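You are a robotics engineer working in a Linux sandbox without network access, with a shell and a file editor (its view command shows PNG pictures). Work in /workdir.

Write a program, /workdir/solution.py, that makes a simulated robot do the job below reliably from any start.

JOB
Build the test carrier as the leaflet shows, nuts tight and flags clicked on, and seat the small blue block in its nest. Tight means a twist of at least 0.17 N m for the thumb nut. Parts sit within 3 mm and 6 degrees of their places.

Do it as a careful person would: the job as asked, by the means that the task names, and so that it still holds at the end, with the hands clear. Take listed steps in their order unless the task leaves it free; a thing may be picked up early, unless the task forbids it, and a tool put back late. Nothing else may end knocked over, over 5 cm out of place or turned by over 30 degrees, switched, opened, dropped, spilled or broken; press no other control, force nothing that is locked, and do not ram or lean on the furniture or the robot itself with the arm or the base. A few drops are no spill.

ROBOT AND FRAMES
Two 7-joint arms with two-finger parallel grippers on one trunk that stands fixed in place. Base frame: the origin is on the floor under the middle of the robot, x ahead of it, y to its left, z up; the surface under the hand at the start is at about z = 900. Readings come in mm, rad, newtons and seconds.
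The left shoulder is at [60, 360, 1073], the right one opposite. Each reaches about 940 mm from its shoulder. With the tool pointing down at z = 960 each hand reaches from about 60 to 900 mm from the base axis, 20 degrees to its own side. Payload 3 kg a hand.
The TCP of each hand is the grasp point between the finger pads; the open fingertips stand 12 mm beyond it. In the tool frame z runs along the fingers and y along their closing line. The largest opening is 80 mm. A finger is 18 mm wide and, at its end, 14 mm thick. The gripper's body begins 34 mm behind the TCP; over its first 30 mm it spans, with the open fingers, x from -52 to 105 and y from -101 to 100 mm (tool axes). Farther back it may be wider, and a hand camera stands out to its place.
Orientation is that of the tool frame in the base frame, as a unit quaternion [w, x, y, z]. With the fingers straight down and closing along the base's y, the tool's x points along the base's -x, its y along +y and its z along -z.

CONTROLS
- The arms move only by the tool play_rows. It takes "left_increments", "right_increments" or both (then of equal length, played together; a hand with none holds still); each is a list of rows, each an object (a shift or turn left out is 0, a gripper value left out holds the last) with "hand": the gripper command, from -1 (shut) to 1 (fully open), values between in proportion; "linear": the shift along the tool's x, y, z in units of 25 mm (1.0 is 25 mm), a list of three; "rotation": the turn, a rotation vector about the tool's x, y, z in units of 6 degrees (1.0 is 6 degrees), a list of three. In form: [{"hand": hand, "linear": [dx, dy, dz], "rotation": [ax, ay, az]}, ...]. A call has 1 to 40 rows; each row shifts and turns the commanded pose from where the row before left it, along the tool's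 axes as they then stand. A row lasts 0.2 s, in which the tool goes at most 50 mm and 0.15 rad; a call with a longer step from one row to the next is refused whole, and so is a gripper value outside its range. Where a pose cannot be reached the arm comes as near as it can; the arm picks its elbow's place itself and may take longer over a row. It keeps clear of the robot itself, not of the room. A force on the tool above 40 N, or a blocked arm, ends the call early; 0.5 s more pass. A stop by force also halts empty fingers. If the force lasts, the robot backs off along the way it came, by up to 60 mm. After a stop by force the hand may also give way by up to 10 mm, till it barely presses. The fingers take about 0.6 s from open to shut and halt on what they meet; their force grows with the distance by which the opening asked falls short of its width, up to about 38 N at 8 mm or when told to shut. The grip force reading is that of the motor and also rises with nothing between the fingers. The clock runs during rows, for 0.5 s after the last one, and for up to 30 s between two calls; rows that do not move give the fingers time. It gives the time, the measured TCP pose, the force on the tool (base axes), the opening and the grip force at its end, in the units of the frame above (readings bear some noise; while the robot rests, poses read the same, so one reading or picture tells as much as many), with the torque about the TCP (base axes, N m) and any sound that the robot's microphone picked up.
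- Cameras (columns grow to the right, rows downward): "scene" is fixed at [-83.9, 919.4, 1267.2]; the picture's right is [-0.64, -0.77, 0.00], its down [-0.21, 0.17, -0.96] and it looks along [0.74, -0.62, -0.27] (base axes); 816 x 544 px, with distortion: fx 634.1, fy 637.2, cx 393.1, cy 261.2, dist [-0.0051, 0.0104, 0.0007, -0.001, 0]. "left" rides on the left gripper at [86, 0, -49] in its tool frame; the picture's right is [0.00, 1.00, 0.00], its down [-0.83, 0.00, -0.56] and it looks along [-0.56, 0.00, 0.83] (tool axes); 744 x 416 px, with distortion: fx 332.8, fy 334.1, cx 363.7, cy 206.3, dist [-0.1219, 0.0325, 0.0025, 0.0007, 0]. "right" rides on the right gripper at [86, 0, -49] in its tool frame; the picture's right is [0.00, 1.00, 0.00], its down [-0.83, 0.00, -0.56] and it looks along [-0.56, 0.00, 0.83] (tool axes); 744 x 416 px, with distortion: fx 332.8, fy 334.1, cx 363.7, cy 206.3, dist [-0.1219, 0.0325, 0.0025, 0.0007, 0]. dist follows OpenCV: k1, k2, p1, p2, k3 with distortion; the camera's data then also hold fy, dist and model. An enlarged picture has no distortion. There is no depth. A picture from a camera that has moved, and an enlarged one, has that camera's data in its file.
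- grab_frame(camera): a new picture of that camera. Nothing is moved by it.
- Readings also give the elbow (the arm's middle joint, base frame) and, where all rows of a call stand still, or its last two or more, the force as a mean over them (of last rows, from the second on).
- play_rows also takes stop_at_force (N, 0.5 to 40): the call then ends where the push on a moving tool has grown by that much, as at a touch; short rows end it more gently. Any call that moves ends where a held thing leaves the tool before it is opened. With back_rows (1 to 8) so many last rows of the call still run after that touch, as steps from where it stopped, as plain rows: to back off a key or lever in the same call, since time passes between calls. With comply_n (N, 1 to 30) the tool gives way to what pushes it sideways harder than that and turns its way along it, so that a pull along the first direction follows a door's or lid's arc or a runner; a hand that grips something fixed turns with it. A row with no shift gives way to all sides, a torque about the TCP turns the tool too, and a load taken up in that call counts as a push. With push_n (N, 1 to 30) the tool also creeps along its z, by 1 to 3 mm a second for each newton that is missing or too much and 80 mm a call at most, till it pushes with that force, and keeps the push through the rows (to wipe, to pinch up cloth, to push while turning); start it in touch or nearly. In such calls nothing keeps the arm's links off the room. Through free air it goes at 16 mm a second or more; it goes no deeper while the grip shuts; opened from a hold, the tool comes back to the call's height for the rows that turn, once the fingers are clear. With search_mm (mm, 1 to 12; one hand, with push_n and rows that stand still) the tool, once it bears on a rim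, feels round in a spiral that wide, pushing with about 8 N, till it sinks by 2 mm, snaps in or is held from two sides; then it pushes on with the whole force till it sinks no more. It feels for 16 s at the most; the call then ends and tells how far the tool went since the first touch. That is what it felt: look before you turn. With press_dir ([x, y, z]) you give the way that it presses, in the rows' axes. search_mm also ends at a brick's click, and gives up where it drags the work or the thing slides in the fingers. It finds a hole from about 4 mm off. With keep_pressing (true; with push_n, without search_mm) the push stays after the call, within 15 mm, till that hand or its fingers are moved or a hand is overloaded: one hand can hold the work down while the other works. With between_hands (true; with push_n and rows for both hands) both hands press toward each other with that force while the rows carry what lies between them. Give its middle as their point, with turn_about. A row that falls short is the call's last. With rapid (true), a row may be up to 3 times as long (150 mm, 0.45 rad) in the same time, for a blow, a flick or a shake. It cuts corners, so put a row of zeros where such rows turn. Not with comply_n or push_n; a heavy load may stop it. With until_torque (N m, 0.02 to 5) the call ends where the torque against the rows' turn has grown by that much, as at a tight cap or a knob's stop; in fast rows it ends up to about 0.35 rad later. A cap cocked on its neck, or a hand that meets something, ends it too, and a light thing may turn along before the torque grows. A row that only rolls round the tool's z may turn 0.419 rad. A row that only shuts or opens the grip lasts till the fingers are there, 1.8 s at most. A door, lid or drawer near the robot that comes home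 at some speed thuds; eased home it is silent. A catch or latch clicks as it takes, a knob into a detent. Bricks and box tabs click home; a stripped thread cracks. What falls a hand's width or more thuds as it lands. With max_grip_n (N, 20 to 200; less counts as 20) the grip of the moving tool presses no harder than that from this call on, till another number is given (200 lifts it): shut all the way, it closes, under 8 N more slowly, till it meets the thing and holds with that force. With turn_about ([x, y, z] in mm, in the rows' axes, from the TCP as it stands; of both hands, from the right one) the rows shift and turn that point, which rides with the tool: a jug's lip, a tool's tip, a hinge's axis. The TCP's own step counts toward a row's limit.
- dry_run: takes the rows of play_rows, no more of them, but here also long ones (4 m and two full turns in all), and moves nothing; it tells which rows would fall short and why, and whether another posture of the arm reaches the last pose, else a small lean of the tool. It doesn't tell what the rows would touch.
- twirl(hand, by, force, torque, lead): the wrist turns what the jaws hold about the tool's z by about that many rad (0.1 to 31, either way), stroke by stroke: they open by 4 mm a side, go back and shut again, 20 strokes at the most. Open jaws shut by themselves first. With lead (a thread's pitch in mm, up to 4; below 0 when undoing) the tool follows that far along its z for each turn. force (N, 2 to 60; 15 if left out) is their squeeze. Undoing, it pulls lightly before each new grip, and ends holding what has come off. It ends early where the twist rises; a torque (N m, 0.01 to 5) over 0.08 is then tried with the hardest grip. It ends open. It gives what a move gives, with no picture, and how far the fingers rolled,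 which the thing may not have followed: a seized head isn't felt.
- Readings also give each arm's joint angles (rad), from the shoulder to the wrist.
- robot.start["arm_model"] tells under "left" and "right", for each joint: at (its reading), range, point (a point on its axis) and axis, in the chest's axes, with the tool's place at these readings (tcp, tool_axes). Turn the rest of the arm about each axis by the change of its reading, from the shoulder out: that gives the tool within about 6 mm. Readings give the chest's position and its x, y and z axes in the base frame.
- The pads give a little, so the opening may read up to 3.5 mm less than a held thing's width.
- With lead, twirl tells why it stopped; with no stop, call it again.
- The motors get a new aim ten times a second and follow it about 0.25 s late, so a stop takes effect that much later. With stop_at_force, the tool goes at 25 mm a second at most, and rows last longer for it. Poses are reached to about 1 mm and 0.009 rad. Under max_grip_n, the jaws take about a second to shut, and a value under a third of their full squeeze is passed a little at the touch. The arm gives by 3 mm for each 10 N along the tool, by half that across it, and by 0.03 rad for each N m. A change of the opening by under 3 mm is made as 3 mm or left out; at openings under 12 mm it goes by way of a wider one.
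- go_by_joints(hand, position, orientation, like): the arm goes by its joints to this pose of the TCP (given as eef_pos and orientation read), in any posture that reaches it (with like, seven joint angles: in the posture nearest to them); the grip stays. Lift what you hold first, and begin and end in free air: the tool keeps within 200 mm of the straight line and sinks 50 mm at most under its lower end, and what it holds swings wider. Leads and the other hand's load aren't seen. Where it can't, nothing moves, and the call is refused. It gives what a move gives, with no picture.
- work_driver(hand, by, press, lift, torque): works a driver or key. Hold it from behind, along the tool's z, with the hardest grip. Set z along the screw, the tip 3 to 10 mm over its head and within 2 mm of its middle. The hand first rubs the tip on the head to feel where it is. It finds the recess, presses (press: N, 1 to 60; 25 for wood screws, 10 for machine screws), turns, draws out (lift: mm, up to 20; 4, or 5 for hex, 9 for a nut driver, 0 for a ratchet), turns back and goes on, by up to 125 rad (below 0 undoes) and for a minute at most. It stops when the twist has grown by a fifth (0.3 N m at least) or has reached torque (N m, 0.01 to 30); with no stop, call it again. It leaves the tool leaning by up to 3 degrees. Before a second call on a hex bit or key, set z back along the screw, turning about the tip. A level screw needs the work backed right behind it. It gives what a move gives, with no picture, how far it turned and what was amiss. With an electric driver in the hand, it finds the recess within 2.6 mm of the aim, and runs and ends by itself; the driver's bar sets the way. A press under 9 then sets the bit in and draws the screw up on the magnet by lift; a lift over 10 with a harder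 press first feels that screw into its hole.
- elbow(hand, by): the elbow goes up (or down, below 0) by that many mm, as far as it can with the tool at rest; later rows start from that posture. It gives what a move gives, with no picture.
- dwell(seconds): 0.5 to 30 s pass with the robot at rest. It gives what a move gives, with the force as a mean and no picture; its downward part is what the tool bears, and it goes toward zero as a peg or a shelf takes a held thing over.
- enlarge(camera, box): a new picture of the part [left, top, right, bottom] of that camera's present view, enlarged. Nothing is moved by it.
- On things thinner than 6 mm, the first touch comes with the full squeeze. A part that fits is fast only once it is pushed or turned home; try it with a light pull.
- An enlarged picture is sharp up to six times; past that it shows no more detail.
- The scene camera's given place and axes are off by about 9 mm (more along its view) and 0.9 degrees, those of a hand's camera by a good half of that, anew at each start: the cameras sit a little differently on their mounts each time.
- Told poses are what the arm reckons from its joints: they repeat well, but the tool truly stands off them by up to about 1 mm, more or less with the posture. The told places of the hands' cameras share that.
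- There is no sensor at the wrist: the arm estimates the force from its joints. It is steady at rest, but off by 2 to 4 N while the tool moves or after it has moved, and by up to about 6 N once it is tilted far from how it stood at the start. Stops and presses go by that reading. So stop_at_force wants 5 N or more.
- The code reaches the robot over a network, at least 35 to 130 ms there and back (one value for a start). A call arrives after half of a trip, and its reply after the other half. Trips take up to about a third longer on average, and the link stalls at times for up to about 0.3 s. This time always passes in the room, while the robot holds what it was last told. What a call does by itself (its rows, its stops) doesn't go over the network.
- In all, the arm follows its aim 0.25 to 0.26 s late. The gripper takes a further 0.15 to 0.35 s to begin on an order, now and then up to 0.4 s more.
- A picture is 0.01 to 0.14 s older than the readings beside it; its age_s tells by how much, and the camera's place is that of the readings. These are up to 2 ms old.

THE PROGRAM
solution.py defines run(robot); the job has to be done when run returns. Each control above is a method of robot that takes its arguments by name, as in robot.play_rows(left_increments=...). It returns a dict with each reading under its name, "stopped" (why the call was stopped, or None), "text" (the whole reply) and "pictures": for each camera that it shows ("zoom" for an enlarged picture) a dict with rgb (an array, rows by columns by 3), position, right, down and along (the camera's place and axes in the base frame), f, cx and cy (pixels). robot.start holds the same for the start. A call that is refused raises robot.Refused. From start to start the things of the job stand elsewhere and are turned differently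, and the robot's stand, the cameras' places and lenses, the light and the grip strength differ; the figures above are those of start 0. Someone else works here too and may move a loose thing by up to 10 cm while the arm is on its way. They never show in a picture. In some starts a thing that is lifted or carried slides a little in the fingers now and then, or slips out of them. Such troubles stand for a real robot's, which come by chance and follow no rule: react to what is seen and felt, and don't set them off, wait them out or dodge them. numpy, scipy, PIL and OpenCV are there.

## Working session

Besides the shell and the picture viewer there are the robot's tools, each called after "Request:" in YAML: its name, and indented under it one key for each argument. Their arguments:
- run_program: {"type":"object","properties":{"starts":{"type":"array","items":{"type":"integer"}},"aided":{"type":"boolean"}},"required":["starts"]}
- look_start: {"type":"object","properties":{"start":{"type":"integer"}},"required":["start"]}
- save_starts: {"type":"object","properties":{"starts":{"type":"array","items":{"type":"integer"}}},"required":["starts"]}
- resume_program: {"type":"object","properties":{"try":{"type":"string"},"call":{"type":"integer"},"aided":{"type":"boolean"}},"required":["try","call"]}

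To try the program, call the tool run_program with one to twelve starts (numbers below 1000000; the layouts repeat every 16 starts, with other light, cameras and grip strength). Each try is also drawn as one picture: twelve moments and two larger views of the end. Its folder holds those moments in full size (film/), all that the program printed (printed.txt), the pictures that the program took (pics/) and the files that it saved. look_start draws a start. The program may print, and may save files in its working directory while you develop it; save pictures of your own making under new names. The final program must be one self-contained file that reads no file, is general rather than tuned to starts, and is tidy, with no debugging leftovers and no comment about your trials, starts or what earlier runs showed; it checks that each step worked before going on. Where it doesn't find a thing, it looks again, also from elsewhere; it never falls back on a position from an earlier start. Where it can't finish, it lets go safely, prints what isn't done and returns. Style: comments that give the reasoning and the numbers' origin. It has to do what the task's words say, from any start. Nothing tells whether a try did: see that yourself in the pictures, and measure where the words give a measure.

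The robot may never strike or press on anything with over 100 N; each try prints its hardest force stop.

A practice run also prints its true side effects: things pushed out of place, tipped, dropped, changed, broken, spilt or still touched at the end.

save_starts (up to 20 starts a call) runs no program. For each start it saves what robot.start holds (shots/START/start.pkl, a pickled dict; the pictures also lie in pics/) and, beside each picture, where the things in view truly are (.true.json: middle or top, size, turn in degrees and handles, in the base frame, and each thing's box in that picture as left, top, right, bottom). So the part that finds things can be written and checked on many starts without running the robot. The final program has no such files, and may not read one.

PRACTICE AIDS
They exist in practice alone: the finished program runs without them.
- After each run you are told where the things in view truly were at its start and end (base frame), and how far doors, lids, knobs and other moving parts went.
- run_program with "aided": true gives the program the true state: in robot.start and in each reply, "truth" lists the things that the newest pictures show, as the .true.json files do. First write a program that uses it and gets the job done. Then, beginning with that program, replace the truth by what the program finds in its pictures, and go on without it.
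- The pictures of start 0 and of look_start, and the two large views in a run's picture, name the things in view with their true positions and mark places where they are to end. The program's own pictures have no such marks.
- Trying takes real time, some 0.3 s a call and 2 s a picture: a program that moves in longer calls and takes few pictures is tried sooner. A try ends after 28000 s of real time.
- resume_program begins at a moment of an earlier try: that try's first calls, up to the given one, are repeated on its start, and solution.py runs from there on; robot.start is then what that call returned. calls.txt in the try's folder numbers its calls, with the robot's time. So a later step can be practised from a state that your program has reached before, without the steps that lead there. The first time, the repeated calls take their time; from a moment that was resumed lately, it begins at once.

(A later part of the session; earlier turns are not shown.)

```bash
cd /workdir; cut -c1-230 runs/013_start13/log.txt | grep -v "fit v[0-9]* .* \(cup\|spirit\|leaflet\)" | head -150
```

```text
> survey [0 real, 0 cpu]
  #1 t2 l play_ n5 [ 535.9  189.4 1240.2   64.7   -0.1    0. ] F [-0.5, 0.9, 0.7] w 80.0 (1s) 
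  #2 t3 r play_ n4 [ 604.4 -226.9 1240.   -58.9    0.1   -0. ] F [-1.1, 0.8, 1.5] w 80.0 (1s) 
  #3 t6 r play_ n12 hand80 [ 339.7 -520.3 1249.9  -15.2   -0.2    0. ] F [1.0, 1.5, 1.4] w 80.0 (3s) 
  #4 t8 l play_ n5 hand80 [ 449.8  270.1 1239.8   57.7   12.2   -0.1] F [-2.6, 0.6, 0.7] w 80.0 (3s) 
  #5 look 0 left
  #6 t10 l play_ n7 hand80 [ 450.6  110.2 1239.5   77.6   11.9    0.3] F [-2.0, 0.3, -0.2] w 80.0 (2s) 
  #7 look 1 left
  #8 t12 l play_ n7 hand80 [ 620.7  110.1 1220.9   69.5    6.    -0.2] F [-0.9, 1.0, 0.1] w 80.0 (2s) 
  #9 look 2 left
  #10 t14 l play_ n6 hand80 [ 620.2  270.4 1219.6   54.     6.    -0.2] F [-1.1, 0.6, 0.7] w 80.0 (2s) 
  #11 look 3 left
> calibrate [23 real, 3 cpu]
    cal 1.00 [551.9  83.3 899.7  12.3] ('left', array([0.2 , 1.93, 5.84, 0.01, 0.32, 0.29])) ('right', array([0., 0., 0., 0., 0., 0.]))
  #12 t20 l play_ n12 hand80 [ 340.9  520.1 1251.3   15.1    0.2    0.1] F [-0.3, 0.4, -0.4] w 80.0 (4s) 
  #13 t22 r play_ n10 hand80 [ 450.5 -249.5 1239.4  -60.8   12.4   -0.1] F [0.4, -0.1, 0.2] w 80.0 (3s) 
  #14 look 4 right
  #15 t24 r play_ n6 hand80 [ 449.8  -90.2 1240.7  -79.5   11.8    0.4] F [-0.2, 0.5, 0.4] w 80.0 (2s) 
  #16 look 5 right
  #17 t26 r play_ n7 hand80 [ 619.9  -90.6 1219.6  -70.8    6.2   -0.2] F [2.5, 2.1, -0.4] w 80.0 (2s) 
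  #18 look 6 right
  #19 t28 r play_ n6 hand80 [ 619.7 -250.1 1219.9  -56.1    6.1    0. ] F [1.7, 0.6, 1.4] w 80.0 (2s) 
  #20 look 7 right
> calibrate [43 real, 3 cpu]
    cal 1.00 [551.6  83.1 899.7  12.3] ('right', array([ 2.76,  0.87, -3.29, -0.32, -0.4 ,  0.05])) ('left', array([0.26, 2.02, 5.79, 0.07, 0.28, 0.29]))
  #21 t35 r play_ n12 hand80 [ 571.7   82.3 1020.   -85.6   19.8    0. ] F [0.8, 2.1, 1.2] w 80.0 (5s) 
  #22 look 8 right
> calibrate [54 real, 6 cpu]
     fit v8 1.00 jig [550.1  83.2 899.6  12.1  -0.   -0. ] ERR [-0.9 -0.8  0.1] yaw 0.1 truetilt 0;
    cal 1.00 [550.1  83.2 899.6  12.1] ('right', array([ 3.23,  1.14, -3.48, -0.16, -0.58,  0.21])) ('left', array([0.26, 2.02, 5.79, 0.07, 0.28, 0.29]))
  #23 t39 r play_ n20 hand80 [ 338.1 -519.7 1250.5  -15.5   -0.2    0. ] F [1.8, 1.0, 0.4] w 80.0 (4s) 
  #24 t44 l play_ n20 hand80 [ 560.    66.8 1019.6   15.5   19.9    0.2] F [-0.7, -0.9, 0.1] w 80.0 (5s) 
  #25 look 9 left
> calibrate [65 real, 6 cpu]
     fit v9 1.00 jig [550.8  83.6 900.3  12.2  -0.   -0. ] ERR [-0.2 -0.4  0.8] yaw 0.2 truetilt 0;
    cal 1.00 [550.8  83.6 900.3  12.2] ('left', array([0.45, 2.18, 5.86, 0.14, 0.18, 0.35])) ('right', array([ 3.23,  1.14, -3.48, -0.16, -0.58,  0.21]))
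    thing jig [550.8  83.6 900.3  12.2]
    thing leaflet [540.5 500.9 900.  -86.4]
    thing cup [711.8  98.  900.   -0. ]
    thing cup [701.9 217.8 900.    0. ]
    thing spirit measure [710.1 327.7 900.   -0. ]
    thing bracket [492.4 194.9 913.  166.3]
    thing bracket rest [492.4 194.9 900.  166.3]
    thing puck [ 505.  -191.1  900.   100.8]
    thing block [800.5  46.4 900.   17.7]
    thing thumb nut [ 630.5 -130.6  900.     0. ]
    thing thumb nut [ 774.3 -250.4  900.    -0. ]
    thing flag [ 407.2 -152.4  900.     0. ]
    thing flag [763.1 -59.7 900.   -0. ]
    thing washer rail [417.4  47.5 900.   77.5]
    thing spacer [505.5 -38.2 900.    0. ]
    thing spacer [708.5 -15.2 900.   -0. ]
    thing washer [411.7  21.4 913.   -0. ]
    thing washer [423.5  74.  913.   -0. ]
> pick bracket [86 real, 16 cpu]
> approach bracket [86 real, 16 cpu]
> choose_grasp bracket [86 real, 16 cpu]
    grasp right yaw 180 bends [-44.   0. -24.   0.   0.   0.   0.] room 9.0 cost 20.4
  #26 t60 l play_ n20 hand80 [ 339.4  520.1 1250.1   15.3    0.2    0. ] F [-1.4, 1.4, 0.0] w 80.0 (11s) 
  #27 t65 r play_ n22 hand43 [ 443.2  206.2 1008.8 -114.5  -23.8   -0.1] F [-0.2, -0.6, -0.7] w 43.0 (6s) 
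  #28 look 10 right
     fit v10 0.93 jig [549.9  83.8 900.3  11.9  -0.   -0. ] ERR [-1.1 -0.2  0.8] yaw -0.1 truetilt 0;
     fit v10 0.99 bracket [491.3 196.  913.  165.5  -0.   -0. ] ERR [-0.7 -1.   0.5] yaw -0.5 truetilt 0;
    grasp right yaw 180 bends [-43.3   0.  -16.    0.    0.    0.    0. ] room 4.6 cost 22.5
  #29 t67 r play_ n4 hand43 [ 447.7  207.9 1011.2 -115.1  -16.2   -0.2] F [-1.8, -1.5, 0.0] w 43.0 (1s) 
  #30 t71 r play_ n19 stop10 [ 445.9  208.1  924.4 -115.3  -15.7    0. ] F [-0.6, -1.4, 1.9] w 43.0 (3s) 
  #31 t72 r play_ n3 [ 447.3  207.1  923.  -115.2  -15.7    0.2] F [-0.5, -0.7, 2.3] w 43.0 (2s) 
  #32 t74 r play_ n1 hand0 [ 447.4  206.9  922.9 -115.   -16.1   -0.2] F [-1.7, -0.8, 2.3] w 27.5 (3s) 
  #33 t77 r play_ n10 [ 447.   206.7 1010.5 -115.2  -16.2    0.3] F [-0.1, -0.4, -0.3] w 27.5 (4s) 
  #34 look 11 right
> find_hold bracket [124 real, 17 cpu]
     fit v11 0.75 bracket [ 491.3  196.  1000.9  166.3    1.3   -0.3] ERR [-0.7 -1.   0.4] yaw 0.3 truetilt 0;
     fit v11 0.58 bracket [491.5 195.1 997.8 165.3   2.5  -0.1] ERR [-0.6 -1.8 -2.7] yaw -0.7 truetilt 0;
     fit v11 0.51 bracket [ 489.8  195.1 1004.3  164.8    0.2   -0.1] ERR [-2.3 -1.9  3.8] yaw -1.2 truetilt 0;
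     fit v11 0.36 bracket [494.1 195.8 995.4 166.9   1.2  -0.4] ERR [ 2.  -1.2 -5.1] yaw 0.9 truetilt 0;
     fit v11 0.93 bracket [ 488.2  196.5 1000.6  165.9   -0.3   -0.6] ERR [-3.8 -0.5  0.1] yaw -0.1 truetilt 0;
    hold 0.93 moved [ 2.8   0.1  -1.15 -0.55  0.8  -0.22]
> place bracket [124 real, 17 cpu]
  #35 t79 r play_ n6 [ 508.1   75.2 1009.5  -77.7  -16.5   -0.2] F [-2.3, 0.6, -0.1] w 27.5 (3s) 
  #36 look 12 right
     fit v12 0.98 jig [551.3  83.1 899.4  12.   -0.   -0. ] ERR [ 0.3 -0.9 -0.1] yaw 0.0 truetilt 0;
> find_hold bracket [129 real, 17 cpu]
     fit v12 0.94 bracket [ 552.6   84.2  999.2 -168.4    0.4    0.6] ERR [-0.4 -1.8 -1.3] yaw -0.4 truetilt 0;
    hold 0.94 moved [ 0.29 -0.02  0.53  0.29  0.4  -0.23]
  #37 t81 r play_ n5 [506.8  73.8 986.  -77.4 -15.9   0.2] F [-0.1, -0.2, -0.6] w 27.5 (2s) 
  #38 t82 r play_ n3 [506.9  73.2 983.8 -77.5 -16.2   0.5] F [0.6, 0.4, -1.1] w 27.5 (2s) 
  #39 t84 r play_ n4 stop7 [506.1  73.7 977.1 -77.6 -16.2   0.5] F [0.2, -0.4, 0.2] w 27.5 (3s) stopped in row 4 (right hand): the force on the tool changed by as much as was asked; the commanded pose now lies on the row's line, a
  #40 t85 r play_ n7 stop10 [506.3  73.7 963.7 -77.6 -16.2   0.5] F [-1.0, 1.0, 1.8] w 27.5 (3s) stopped in row 5 (right hand): the force on the tool changed by as much as was asked; the commanded pose now lies on the row's line, 
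  #41 t86 r play_ n1 hand37 [507.8  73.9 963.5 -77.5 -16.2   0.5] F [-1.3, 1.4, 0.6] w 37.4 (1s) 
  #42 t88 r play_ n6 [ 507.5   73.8 1026.3  -77.5  -16.2    0.5] F [-0.3, 0.6, -1.2] w 37.4 (2s) 
> inspect bracket [142 real, 17 cpu]
  #43 look 13 right
     fit v13 0.56 jig [551.   83.1 899.5  11.9  -0.   -0. ] ERR [ 0.  -0.9 -0. ] yaw -0.1 truetilt 0; bracket [ 551.1   83.   923.5 -168.     0.     0. ] ERR [  0.1  -2.  -30. ] yaw 0.0 truetilt 0;
     fit v13 0.26 bracket [ 550.8   84.6  925.7 -166.6    0.1    0.1] ERR [ -0.2  -0.4 -27.8] yaw 1.4 truetilt 0;
!!! the bracket is not seen in its place
> pick spacer [145 real, 17 cpu]
> approach spacer [145 real, 17 cpu]
> choose_grasp spacer [145 real, 17 cpu]
    grasp right yaw 15 bends [0 0 0 0 0 0 0] room 10.6 cost 0.1
  #44 t90 r play_ n5 hand33 [ 506.   -38.2 1019.7  -65.4    0.1    0.5] F [0.1, 0.1, 0.4] w 32.5 (1s) 
  #45 look 14 right
     fit v14 0.77 jig [550.5  82.3 899.5  12.   -0.   -0. ] ERR [-0.5 -1.7 -0. ] yaw 0.0 truetilt 0;
     fit v14 0.85 puck [ 503.9 -189.6  900.   101.1    0.     0. ] ERR [-2.1  0.4 -0. ] yaw 0.1 truetilt 0;
     fit v14 0.88 washer [411.6  21.7 913.    0.    0.   -0. ] ERR [-0.4 -1.3  0.5] yaw 0.0 truetilt 0;
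     fit v14 0.88 washer [423.3  73.9 913.   -0.    0.   -0. ] ERR [ 0.3 -2.1  0.5] yaw -0.0 truetilt 0;
     fit v14 0.89 spacer [504.1 -37.8 900.    0.   -0.   -0. ] ERR [-0.9 -0.8 -0. ] yaw -0.0 truetilt 0;
    grasp right yaw 15 bends [0 0 0 0 0 0 0] room 10.7 cost 0.0
  #46 t91 r play_ n3 hand33 [ 504.4  -37.8 1020.2  -66.     0.1   -0.5] F [-0.9, 0.9, 1.6] w 32.5 (1s) 
  #47 t96 r play_ n22 stop10 [504.5 -37.7 920.1 -66.1   0.1   0.4] F [-0.4, -1.4, 2.8] w 32.5 (4s) 
  #48 t98 r play_ n3 [503.9 -38.8 919.9 -65.5  -0.3  -0.2] F [0.1, -1.2, 0.8] w 32.5 (2s) 
  #49 t99 r play_ n1 hand0 [503.9 -38.5 919.9 -65.5   0.   -0.3] F [0.4, -1.0, 0.4] w 0.0 (1s) 
  #50 t100 r play_ n1 hand33 [504.  -38.5 919.9 -65.5   0.   -0.3] F [0.3, -1.0, 0.5] w 33.0 (1s) 
  #51 t103 r play_ n11 [ 502.9  -37.8 1020.4  -66.1   -0.     0.2] F [0.9, 0.6, 0.3] w 33.0 (3s) 
!!! the fingers closed to 0.0 mm on the spacer: trying again
> pick spacer [159 real, 18 cpu]
> approach spacer [159 real, 18 cpu]
> choose_grasp spacer [159 real, 18 cpu]
    grasp right yaw 45 bends [0 0 0 0 0 0 0] room 18.0 cost 0.3
  #52 t105 r play_ n7 hand33 [ 504.9  -37.9 1019.5  -35.9   -0.1   -0.1] F [-0.2, -2.3, -0.4] w 33.0 (2s) 
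  #53 look 15 right
     fit v15 0.96 jig [550.9  81.9 899.5  12.   -0.   -0. ] ERR [-0.1 -2.1 -0. ] yaw -0.0 truetilt 0;
     fit v15 0.86 puck [ 503.8 -189.8  900.   100.6    0.     0. ] ERR [-2.2  0.2 -0. ] yaw -0.4 truetilt 0;
     fit v15 0.91 washer [412.1  21.3 913.    0.   -0.   -0. ] ERR [ 0.1 -1.7  0.5] yaw 0.0 truetilt 0;
     fit v15 0.90 washer [424.   73.3 913.    0.   -0.   -0. ] ERR [ 1.  -2.7  0.5] yaw 0.0 truetilt 0;
     fit v15 0.00 spacer [504.1 -37.8 900.    0.   -0.   -0. ] ERR [ 53.1 -33.8  -0. ] yaw -0.0 truetilt 0;
> relocate spacer [163 real, 18 cpu]
     fit v15 0.97 spacer [450.7  -5.4 900.    0.    0.   -0. ] ERR [-0.3 -1.4 -0. ] yaw -0.0 truetilt 0;
     fit v15 0.47 spacer [411.4   6.9 900.    0.    0.    0. ] ERR [-39.6  10.9  -0. ] yaw 0.0 truetilt 0;
     fit v15 0.90 spacer [423.8  73.5 900.   -0.   -0.   -0. ] ERR [-27.2  77.5  -0. ] yaw -0.0 truetilt 0;
> choose_grasp spacer [163 real, 18 cpu]
    grasp right yaw 45 bends [0 0 0 0 0 0 0] room 17.1 cost 0.1
  #54 t107 r play_ n4 hand33 [ 450.3   -5.7 1020.5  -42.2   -0.1   -0.1] F [0.5, -0.5, 0.9] w 33.0 (1s) 
  #55 look 16 right
     fit v16 0.68 jig [550.7  82.  899.5  11.8  -0.   -0. ] ERR [-0.3 -2.  -0. ] yaw -0.2 truetilt 0;
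     fit v16 0.81 washer [411.6  21.6 913.   -0.   -0.   -0. ] ERR [-0.4 -1.4  0.5] yaw -0.0 truetilt 0;
     fit v16 0.82 washer [423.1  73.8 913.    0.    0.   -0. ] ERR [ 0.1 -2.2  0.5] yaw 0.0 truetilt 0;
     fit v16 0.93 spacer [450.1  -5.3 900.    0.    0.   -0. ] ERR [-0.9 -1.3 -0. ] yaw 0.0 truetilt 0;
    grasp right yaw 45 bends [0 0 0 0 0 0 0] room 16.5 cost 0.0
  #56 t108 r play_ n3 hand33 [ 450.2   -4.6 1019.3  -42.3   -0.1    0.3] F [1.2, -0.4, 1.5] w 33.0 (1s) 
  #57 t113 r play_ n21 stop10 [449.8  -6.2 920.7 -42.1  -0.   -0.3] F [0.5, 0.3, 1.9] w 33.0 (5s) 
  #58 t114 r play_ n3 [450.7  -5.5 919.7 -42.   -0.1  -0.1] F [0.1, 0.7, 1.5] w 33.0 (1s) 
  #59 t116 r play_ n1 hand0 [450.8  -5.6 919.7 -42.2   0.    0.3] F [1.0, 0.2, 1.0] w 17.0 (2s) 
  #60 t119 r play_ n11 [ 449.4   -5.  1020.2  -42.6    0.1   -0.1] F [1.3, 0.8, -1.1] w 17.0 (3s) 
  #61 look 17 right
> find_hold spacer [180 real, 18 cpu]
     fit v17 1.00 spacer [ 448.9   -5.6 1000.4   -0.4    0.9   -1.1] ERR [-1.  -1.5 -0.6] yaw 0.0 truetilt 0;
    hold 1.00 moved [ 0.25 -0.03  0.14  0.21  1.21  0.  ]
> place spacer [180 real, 18 cpu]
  #62 t121 r play_ n7 [ 590.6   91.  1020.2  -43.2   -1.3   -0.2] F [-1.0, 0.0, 0.7] w 17.0 (3s) 
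  #63 look 18 right
```

```bash
cd /workdir; cat > dev/lg.sh <<'EOF'
#!/bin/sh
# lg.sh RUN from-pattern to-pattern
awk -v a="$2" -v b="$3" 'index($0,a){p=1} p{print} p&&b!=""&&index($0,b){exit}' runs/$1/log.txt | sed 's/stopped in row \([0-9]*\) ([a-z]* hand): the force on the tool changed by as much.*/STOP(force) row \1/; s/play_ //; s/  */ /g; s/\[ /[/g; s/ truetilt/ tt/g' | cut -c1-${W:-200}
EOF
chmod +x dev/lg.sh; for r in 2 9 11; do echo == $r; dev/lg.sh 013_start$r "> pick bracket" "not seen" | grep -v "fit v[0-9]* [0-9.]* \(cup\|spirit\|leaflet\|washer\|spacer\|flag\|puck\)"; done
```

```text
== 2
> pick bracket [104 real, 17 cpu]
> approach bracket [104 real, 17 cpu]
> choose_grasp bracket [104 real, 17 cpu]
 grasp left yaw 180 bends [-43.6 5.3 -16.5 0. 0. 0. 0. ] room 6.8 cost 23.2
 #36 t72 l n31 hand43 [472.6 211.2 1010.8 65.4 -16.6 0.2] F [-0.4, -1.1, 0.4] w 42.9 (7s) 
 #37 look 15 left
 fit v15 0.99 jig [533.7 51.9 900.4 79.3 0. -0. ] ERR [-0.3 0.9 0.9] yaw 0.3 tt 0;
 fit v15 0.91 bracket [519. 207.1 913. 174.8 -0. -0. ] ERR [0. 0.1 0.5] yaw -0.2 tt 0;
 grasp left yaw 180 bends [-43.6 5.3 -16.5 0. 0. 0. 0. ] room 5.5 cost 24.6
 #38 t74 l n3 hand43 [473.3 210.3 1011. 64.8 -16.6 0.1] F [-0.5, -1.7, -0.3] w 42.9 (1s) 
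 #39 t78 l n19 stop10 [473.6 211.1 923.5 64.9 -16.4 -0.4] F [-0.4, -1.3, 0.8] w 42.9 (4s) 
 #40 t79 l n3 [473.6 211.1 923.6 64.8 -16.9 0. ] F [0.1, -1.1, 0.8] w 42.9 (2s) 
 #41 t81 l n1 hand0 [473.5 211.1 923.6 64.8 -16.8 0.1] F [0.2, -1.1, 0.8] w 27.4 (2s) 
 #42 t83 l n10 [472.3 210.9 1010.6 65.2 -16.4 0.2] F [-0.1, -0.6, -1.0] w 27.4 (4s) 
 #43 look 16 left
> find_hold bracket [130 real, 19 cpu]
 fit v16 0.57 bracket [517.6 207.3 999.4 175.2 -0.3 -0.2] ERR [-0.4 -3.7 -0.1] yaw -3.8 tt 0;
 fit v16 0.33 bracket [518.4 207.5 995.6 175.4 0.5 0.2] ERR [0.4 -3.5 -3.9] yaw -3.6 tt 0;
 fit v16 0.48 bracket [516.6 207.3 1002.4 175.2 -2.1 0.2] ERR [-1.3 -3.7 2.9] yaw -3.8 tt 0;
 fit v16 0.23 bracket [520.1 207.2 992.6 174.9 -0.4 -0.2] ERR [2.1 -3.9 -6.9] yaw -4.1 tt 0;
 fit v16 0.47 bracket [513.9 207.5 999.3 175.5 0.4 -0. ] ERR [-4.1 -3.5 -0.2] yaw -3.5 tt 0;
 fit v16 0.35 bracket [521.5 207.7 1000.7 175.7 -0.8 -0.2] ERR [3.6 -3.3 1.2] yaw -3.3 tt 0;
 fit v16 0.53 bracket [516.7 207.4 993.1 175.2 -9.8 1. ] ERR [-0.8 -3.6 -6.5] yaw -3.8 tt 0;
 fit v16 0.56 bracket [517.3 207.5 1007.6 175.4 10.2 -1.1] ERR [-1.1 -3.5 8. ] yaw -3.6 tt 0;
 hold 0.57 moved [0.15 -0.01 0.26 -0.04 -0.14 0.03]
> place bracket [130 real, 20 cpu]
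 #44 t87 l n16 [542.8 96.7 1011.8 -22.1 -16.8 0. ] F [0.9, -1.1, -1.2] w 27.4 (7s) 
 #45 look 17 left
 fit v17 0.97 jig [534.5 51. 900.5 79.1 0. -0. ] ERR [0.5 0. 1. ] yaw 0.1 tt 0;
> find_hold bracket [139 real, 20 cpu]
 fit v17 0.67 bracket [535.7 51.7 1002.1 80.9 1. 0.3] ERR [-1.2 0.7 1.6] yaw -2.1 tt 0;
 fit v17 0.53 bracket [533.9 51. 997. 78.6 0.2 -0.2] ERR [-3.1 0. -3.5] yaw -4.4 tt 0;
 fit v17 0.45 bracket [534.8 53.1 1003.7 79.4 -1.6 0.2] ERR [-2.3 2. 3.2] yaw -3.6 tt 0;
 fit v17 0.47 bracket [534.8 49.5 993.8 79.9 -0.1 -0.2] ERR [-2.2 -1.5 -6.7] yaw -3.1 tt 0;
 fit v17 0.69 bracket [534.9 55.4 1001.3 79.4 -0. -0.1] ERR [-2.1 4.4 0.8] yaw -3.6 tt 0;
 fit v17 0.40 bracket [534.4 48.2 1001.8 79.6 -0.1 -0.3] ERR [-2.6 -2.8 1.3] yaw -3.4 tt 0;
 fit v17 0.50 bracket [534.6 52.9 994. 79.2 -10. 0.6] ERR [-2.5 1.5 -6.5] yaw -3.8 tt 0;
 fit v17 0.40 bracket [533.5 51.8 1008. 78.2 8.4 -0.5] ERR [-3.4 1.1 7.5] yaw -4.8 tt 0;
 hold 0.67 moved [0.03 0.08 -0.13 -0.14 -1.13 -1.72]
 #46 t89 l n5 [542.7 95.5 986.5 -23.6 -16.2 0.3] F [0.4, -0.7, -0.8] w 27.4 (3s) 
 #47 t90 l n3 [542.9 95.3 985.1 -24.1 -15.4 0.2] F [1.3, 0.8, -0.7] w 27.4 (2s) 
 #48 t92 l n5 stop7 [543. 96. 978.2 -23.9 -16.3 0.6] F [-0.9, -0.3, 3.5] w 27.4 (2s) 
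 #49 t93 l n7 stop10 [542.8 95.9 963.6 -23.8 -15.9 0.6] F [1.2, -0.4, 0.7] w 27.4 (3s) STOP(force) row 6
 #50 t95 l n1 hand37 [542.7 95.8 963.6 -23.8 -15.9 0.6] F [1.0, -0.7, 0.1] w 37.2 (2s) 
 #51 t96 l n6 [542.5 95.9 1025.6 -23.6 -15.5 0.3] F [1.3, -1.4, 0.0] w 37.2 (3s) 
> inspect bracket [154 real, 20 cpu]
 #52 look 18 left
 fit v18 0.70 jig [534.3 51.4 900.3 79.1 0. -0. ] ERR [0.3 0.4 0.8] yaw 0.1 tt 0; bracket [534.6 51.3 924.3 79.1 0. -0. ] ERR [-2.4 -0.7 -37.2] yaw -3.9 tt 14;
 fit v18 0.49 bracket [534.9 51.2 926.1 79.7 -0.3 -0. ] ERR [-2.1 -0.9 -35.4] yaw -3.3 tt 14;
!!! the bracket is not seen in its place
== 9
> pick bracket [81 real, 16 cpu]
> approach bracket [81 real, 16 cpu]
> choose_grasp bracket [81 real, 16 cpu]
 grasp right yaw 180 bends [-22. 0. 24. 0. 0. 0. 0.] room 5.4 cost 19.3
 #26 t59 l n22 hand80 [338.3 518.4 1251.6 15.7 -0.5 0.3] F [0.9, 0.5, 0.5] w 80.0 (10s) 
 #27 t67 r n36 hand43 [507.8 178.3 1010.3 -104. 23.7 0. ] F [1.7, 2.0, -0.5] w 43.0 (8s) 
 #28 look 10 right
 fit v10 0.99 jig [474.7 48.7 899.9 86.7 0. -0. ] ERR [-0.3 0.7 0.4] yaw -0.3 tt 0;
 fit v10 0.88 bracket [525.3 176.2 913. 171. 0. 0. ] ERR [-0.7 0.2 0.5] yaw -0.0 tt 0;
 grasp right yaw 180 bends [-22. 0. 24. 0. 0. 0. 0.] room 4.9 cost 19.7
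 #29 t68 r n3 hand43 [507.1 179.2 1010.1 -104.2 24.2 -0.3] F [2.3, 0.9, -0.5] w 43.0 (1s) 
 #30 t73 r n19 stop10 [506.7 179.6 923.2 -104.4 24.1 0.4] F [1.3, 1.3, 0.1] w 43.0 (4s) 
 #31 t74 r n3 [507. 179.3 923.3 -104.6 23.9 -0.1] F [1.3, 1.9, 0.0] w 43.0 (2s) 
 #32 t75 r n1 hand0 [507. 179.3 923.3 -104.6 23.9 -0.1] F [1.3, 2.0, -0.1] w 27.4 (2s) 
 #33 t78 r n10 [506.7 179.3 1010.2 -104.2 24. -0.1] F [2.5, 1.3, -2.0] w 27.4 (4s) 
 #34 look 11 right
> find_hold bracket [116 real, 17 cpu]
 fit v11 1.00 bracket [524.8 176.6 999.8 171.6 -0.1 0.2] ERR [-0.2 0.6 0.3] yaw -0.4 tt 0;
 hold 1.00 moved [0.19 -0.03 0.16 0.22 0. -0.08]
> place bracket [116 real, 17 cpu]
 #35 t83 r n23 [473.1 30.5 1009.7 -2.4 23.9 0.1] F [-0.3, 2.7, -1.3] w 27.4 (9s) 
 #36 look 12 right
 fit v12 1.00 jig [474.7 48.5 899.6 86.7 0. -0. ] ERR [-0.3 0.5 0.1] yaw -0.3 tt 0;
> find_hold bracket [127 real, 17 cpu]
 fit v12 0.89 bracket [474.3 49. 999.5 -93.8 0.8 -0.2] ERR [-0.7 0. -0. ] yaw 0.2 tt 0;
 hold 0.89 moved [-0.12 0.02 0.22 -0.04 -0.89 -0.01]
 #37 t85 r n5 [473.9 30.4 986.6 -1.9 24.4 -0.2] F [1.1, 2.2, -0.4] w 27.4 (2s) 
 #38 t86 r n3 [474.5 29.6 984.3 -1.8 25.2 0. ] F [2.0, 2.0, 0.1] w 27.4 (2s) 
 #39 t88 r n5 stop7 [473.4 30.7 976.5 -2. 24.6 -0.2] F [3.6, 1.6, -1.3] w 27.4 (2s) 
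 #40 t90 r n4 stop10 [473.2 30.6 964.3 -2. 24.5 -0.3] F [0.8, 0.8, -1.2] w 27.4 (3s) STOP(force) row 4
 #41 t91 r n1 hand37 [473.1 30.5 964.2 -2. 24.5 -0.3] F [0.4, 0.7, -1.3] w 37.5 (2s) 
 #42 t92 r n6 [474. 30.8 1016.2 -2. 24.5 -0.3] F [0.9, 0.8, -1.0] w 37.5 (2s) 
> inspect bracket [139 real, 17 cpu]
 #43 look 13 right
 fit v13 0.57 jig [475.2 48.4 899.8 86.7 0. -0. ] ERR [0.2 0.4 0.3] yaw -0.3 tt 0; bracket [475.2 48.4 923.8 -93.3 -0. 0. ] ERR [0.2 -0.6 -29.7] yaw -0.3 tt 0;
 fit v13 0.41 bracket [476.8 48. 927.6 -93.3 0.1 -0.3] ERR [1.8 -1. -25.9] yaw -0.3 tt 0;
!!! the bracket is not seen in its place
== 11
> pick bracket [82 real, 16 cpu]
> approach bracket [82 real, 16 cpu]
> choose_grasp bracket [82 real, 16 cpu]
 grasp left yaw 180 bends [-35.1 -4.1 12.4 0.1 0. 0. 0. ] room 6.5 cost 17.9
 #26 t60 l n7 hand43 [549.5 322.7 1011.3 15.3 12.3 0.2] F [-1.4, 1.4, 0.4] w 43.0 (12s) 
 #27 look 10 left
 fit v10 0.98 jig [531.5 176.5 900.2 89. 0. -0. ] ERR [0.5 0.5 0.7] yaw 0.0 tt 0;
 fit v10 0.82 bracket [578.8 306.6 913. 150.7 -0. -0. ] ERR [-0.2 0.6 0.5] yaw 0.7 tt 0;
 grasp left yaw 180 bends [-35.1 -4.1 12.4 0.1 0. 0. 0. ] room 6.6 cost 17.7
 #28 t62 l n3 hand43 [549.6 322.5 1011.4 15.8 12.4 0.2] F [-0.8, 1.2, 0.0] w 43.0 (1s) 
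 #29 t66 l n19 stop10 [550. 322.8 922.9 15.8 12.4 0.2] F [-0.7, -1.0, -1.5] w 43.0 (4s) 
 #30 t67 l n3 [550. 322.8 923. 15.8 12.4 0.2] F [-0.6, -1.0, -1.6] w 43.0 (2s) 
 #31 t69 l n1 hand0 [550.4 322.8 923.8 16.2 12.5 -0.2] F [-0.9, -1.8, -1.0] w 27.5 (2s) 
 #32 t72 l n10 [547.9 322.7 1010.4 15.8 12.4 0.2] F [-0.4, -0.2, -2.7] w 27.5 (4s) 
 #33 look 11 left
> find_hold bracket [116 real, 21 cpu]
 fit v11 0.88 bracket [575.2 305.2 1000.1 147.1 0.7 -0.2] ERR [0.2 1.2 0.6] yaw 1.1 tt 1;
 hold 0.88 moved [0.37 0.06 0.82 -0.97 -0.72 3.46]
> place bracket [116 real, 21 cpu]
 #34 t75 l n11 [531.7 209.4 1010.9 -28.8 13.2 0.3] F [-1.4, 0.1, -2.5] w 27.5 (3s) 
 #35 look 12 left
 fit v12 1.00 jig [531.4 176.2 899.9 89.1 0. -0. ] ERR [0.4 0.2 0.4] yaw 0.1 tt 0;
> find_hold bracket [121 real, 21 cpu]
 fit v12 0.64 bracket [532.5 177.3 1000.7 91. 0.7 -0.1] ERR [1.5 0.4 1.2] yaw 3.0 tt 1;
 fit v12 0.69 bracket [533.3 176.3 996.7 92.2 -1.8 -0.3] ERR [2.3 -0.8 -2.8] yaw 4.2 tt 1;
 fit v12 0.59 bracket [533.5 176. 1004.4 92.9 -0.5 -0.3] ERR [2.4 -1. 4.9] yaw 4.9 tt 1;
 fit v12 0.49 bracket [533.9 178.7 992.4 93. -0.4 -0.2] ERR [2.9 1.7 -7.1] yaw 5.0 tt 1;
 fit v12 0.66 bracket [532.9 179.8 1001.8 91.5 -1.3 0.1] ERR [1.9 2.8 2.3] yaw 3.5 tt 1;
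 fit v12 0.71 bracket [532.7 172.5 1001.2 91.7 1. 0.1] ERR [1.7 -4.5 1.7] yaw 3.7 tt 1;
 fit v12 0.64 bracket [531.9 178. 992.2 90.1 -13.1 -0.6] ERR [0.9 0.4 -7.3] yaw 2.1 tt 1;
 fit v12 0.61 bracket [533. 176.7 1006.5 91.7 9.8 0.6] ERR [2. 0.1 7. ] yaw 3.7 tt 1;
 hold 0.69 moved [-0.98 0.19 3. -0.17 1.02 0.45]
 #36 t76 l n5 [531.8 209.6 988.6 -32.1 11.3 0.3] F [-0.2, 0.5, -0.3] w 27.5 (3s) 
 #37 t78 l n3 [531.8 209.6 987.6 -32.1 11.3 0.3] F [-1.1, 0.2, -0.8] w 27.5 (2s) 
 #38 t80 l n5 stop7 [531.5 209.5 979.8 -31.7 11. -0.1] F [-1.2, -1.9, -0.5] w 27.5 (3s) 
 #39 t81 l n6 stop10 [531.8 209.1 964.4 -31.7 11.3 -0. ] F [-0.7, -1.5, -2.2] w 27.5 (2s) STOP(force) row 5
 #40 t82 l n1 hand37 [531.9 210.6 965.6 -31.8 11.3 -0. ] F [-0.8, -2.4, 0.5] w 37.6 (1s) 
 #41 t84 l n6 [531.3 209.5 1028. -31.8 11.8 0.1] F [-1.3, 1.7, 0.4] w 37.6 (1s) 
> inspect bracket [133 real, 21 cpu]
 #42 look 13 left
 fit v13 0.63 jig [531.3 176.4 900.1 89.1 0. -0. ] ERR [0.3 0.4 0.6] yaw 0.1 tt 0; bracket [531.2 176.3 924.1 88.6 0. -0. ] ERR [2.2 -0.7 -37.4] yaw 3.6 tt 14;
 fit v13 0.47 bracket [531.4 176.4 923.4 87.2 -0.5 0. ] ERR [2.4 -0.6 -38.1] yaw 2.2 tt 14;
!!! the bracket is not seen in its place
```

```bash
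cd /workdir; python - <<'EOF'
import cv2,numpy as np
f=['013_start13/o012.jpg','013_start13/o013.jpg','013_start2/o012.jpg','013_start2/o013.jpg']
ims=[cv2.imread('runs/'+x)[200:832,244:1244] for x in f]
cv2.imwrite('pics/a.png',np.vstack([np.hstack(ims[:2]),np.hstack(ims[2:])]))
EOF
```

```text
[ WARN:0@0.020] global loadsave.cpp:275 findDecoder imread_('runs/013_start2/o012.jpg'): can't open/read file: check file path/integrity
Traceback (most recent call last):
  File "<stdin>", line 3, in <module>
TypeError: 'NoneType' object is not subscriptable
```

View /workdir/pics/a.png

```text
The path /workdir/pics/a.png does not exist. Please provide a valid path.
```

```bash
cd /workdir; python - <<'EOF'
import cv2,numpy as np
f=['013_start13/o012.jpg','013_start13/o013.jpg','013_start2/o017.jpg','013_start2/o018.jpg']
ims=[cv2.imread('runs/'+x)[200:832,244:1244] for x in f]
cv2.imwrite('pics/a.png',np.vstack([np.hstack(ims[:2]),np.hstack(ims[2:])]))
EOF
ls runs/013_start13 runs/013_start13/film
```

```text
runs/013_start13:
calls.txt
film
film.png
log.txt
o008.jpg
o009.jpg
o010.jpg
o011.jpg
o012.jpg
o013.jpg
o014.jpg
o015.jpg
o016.jpg
o017.jpg
o018.jpg
o019.jpg
o020.jpg
o021.jpg
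o022.jpg
o023.jpg
o024.jpg
o025.jpg
o026.jpg
o027.jpg
o028.jpg
o029.jpg
o030.jpg
o031.jpg
o032.jpg
pics
printed.txt
solution.py
view000.pkl
view001.pkl
view002.pkl
view003.pkl
view004.pkl
view005.pkl
view006.pkl
view007.pkl
view008.pkl
view009.pkl
view010.pkl
view011.pkl
view012.pkl
view013.pkl
view014.pkl
view015.pkl
view016.pkl
view017.pkl
view018.pkl
view019.pkl
view020.pkl
view021.pkl
view022.pkl
view023.pkl
view024.pkl
view025.pkl
view026.pkl
view027.pkl
view028.pkl
view029.pkl
view030.pkl
view031.pkl
view032.pkl

runs/013_start13/film:
00_0s.png
01_20s.png
02_35s.png
03_65s.png
04_77s.png
05_96s.png
06_108s.png
07_127s.png
08_145s.png
09_171s.png
10_191s.png
11_217s.png
```

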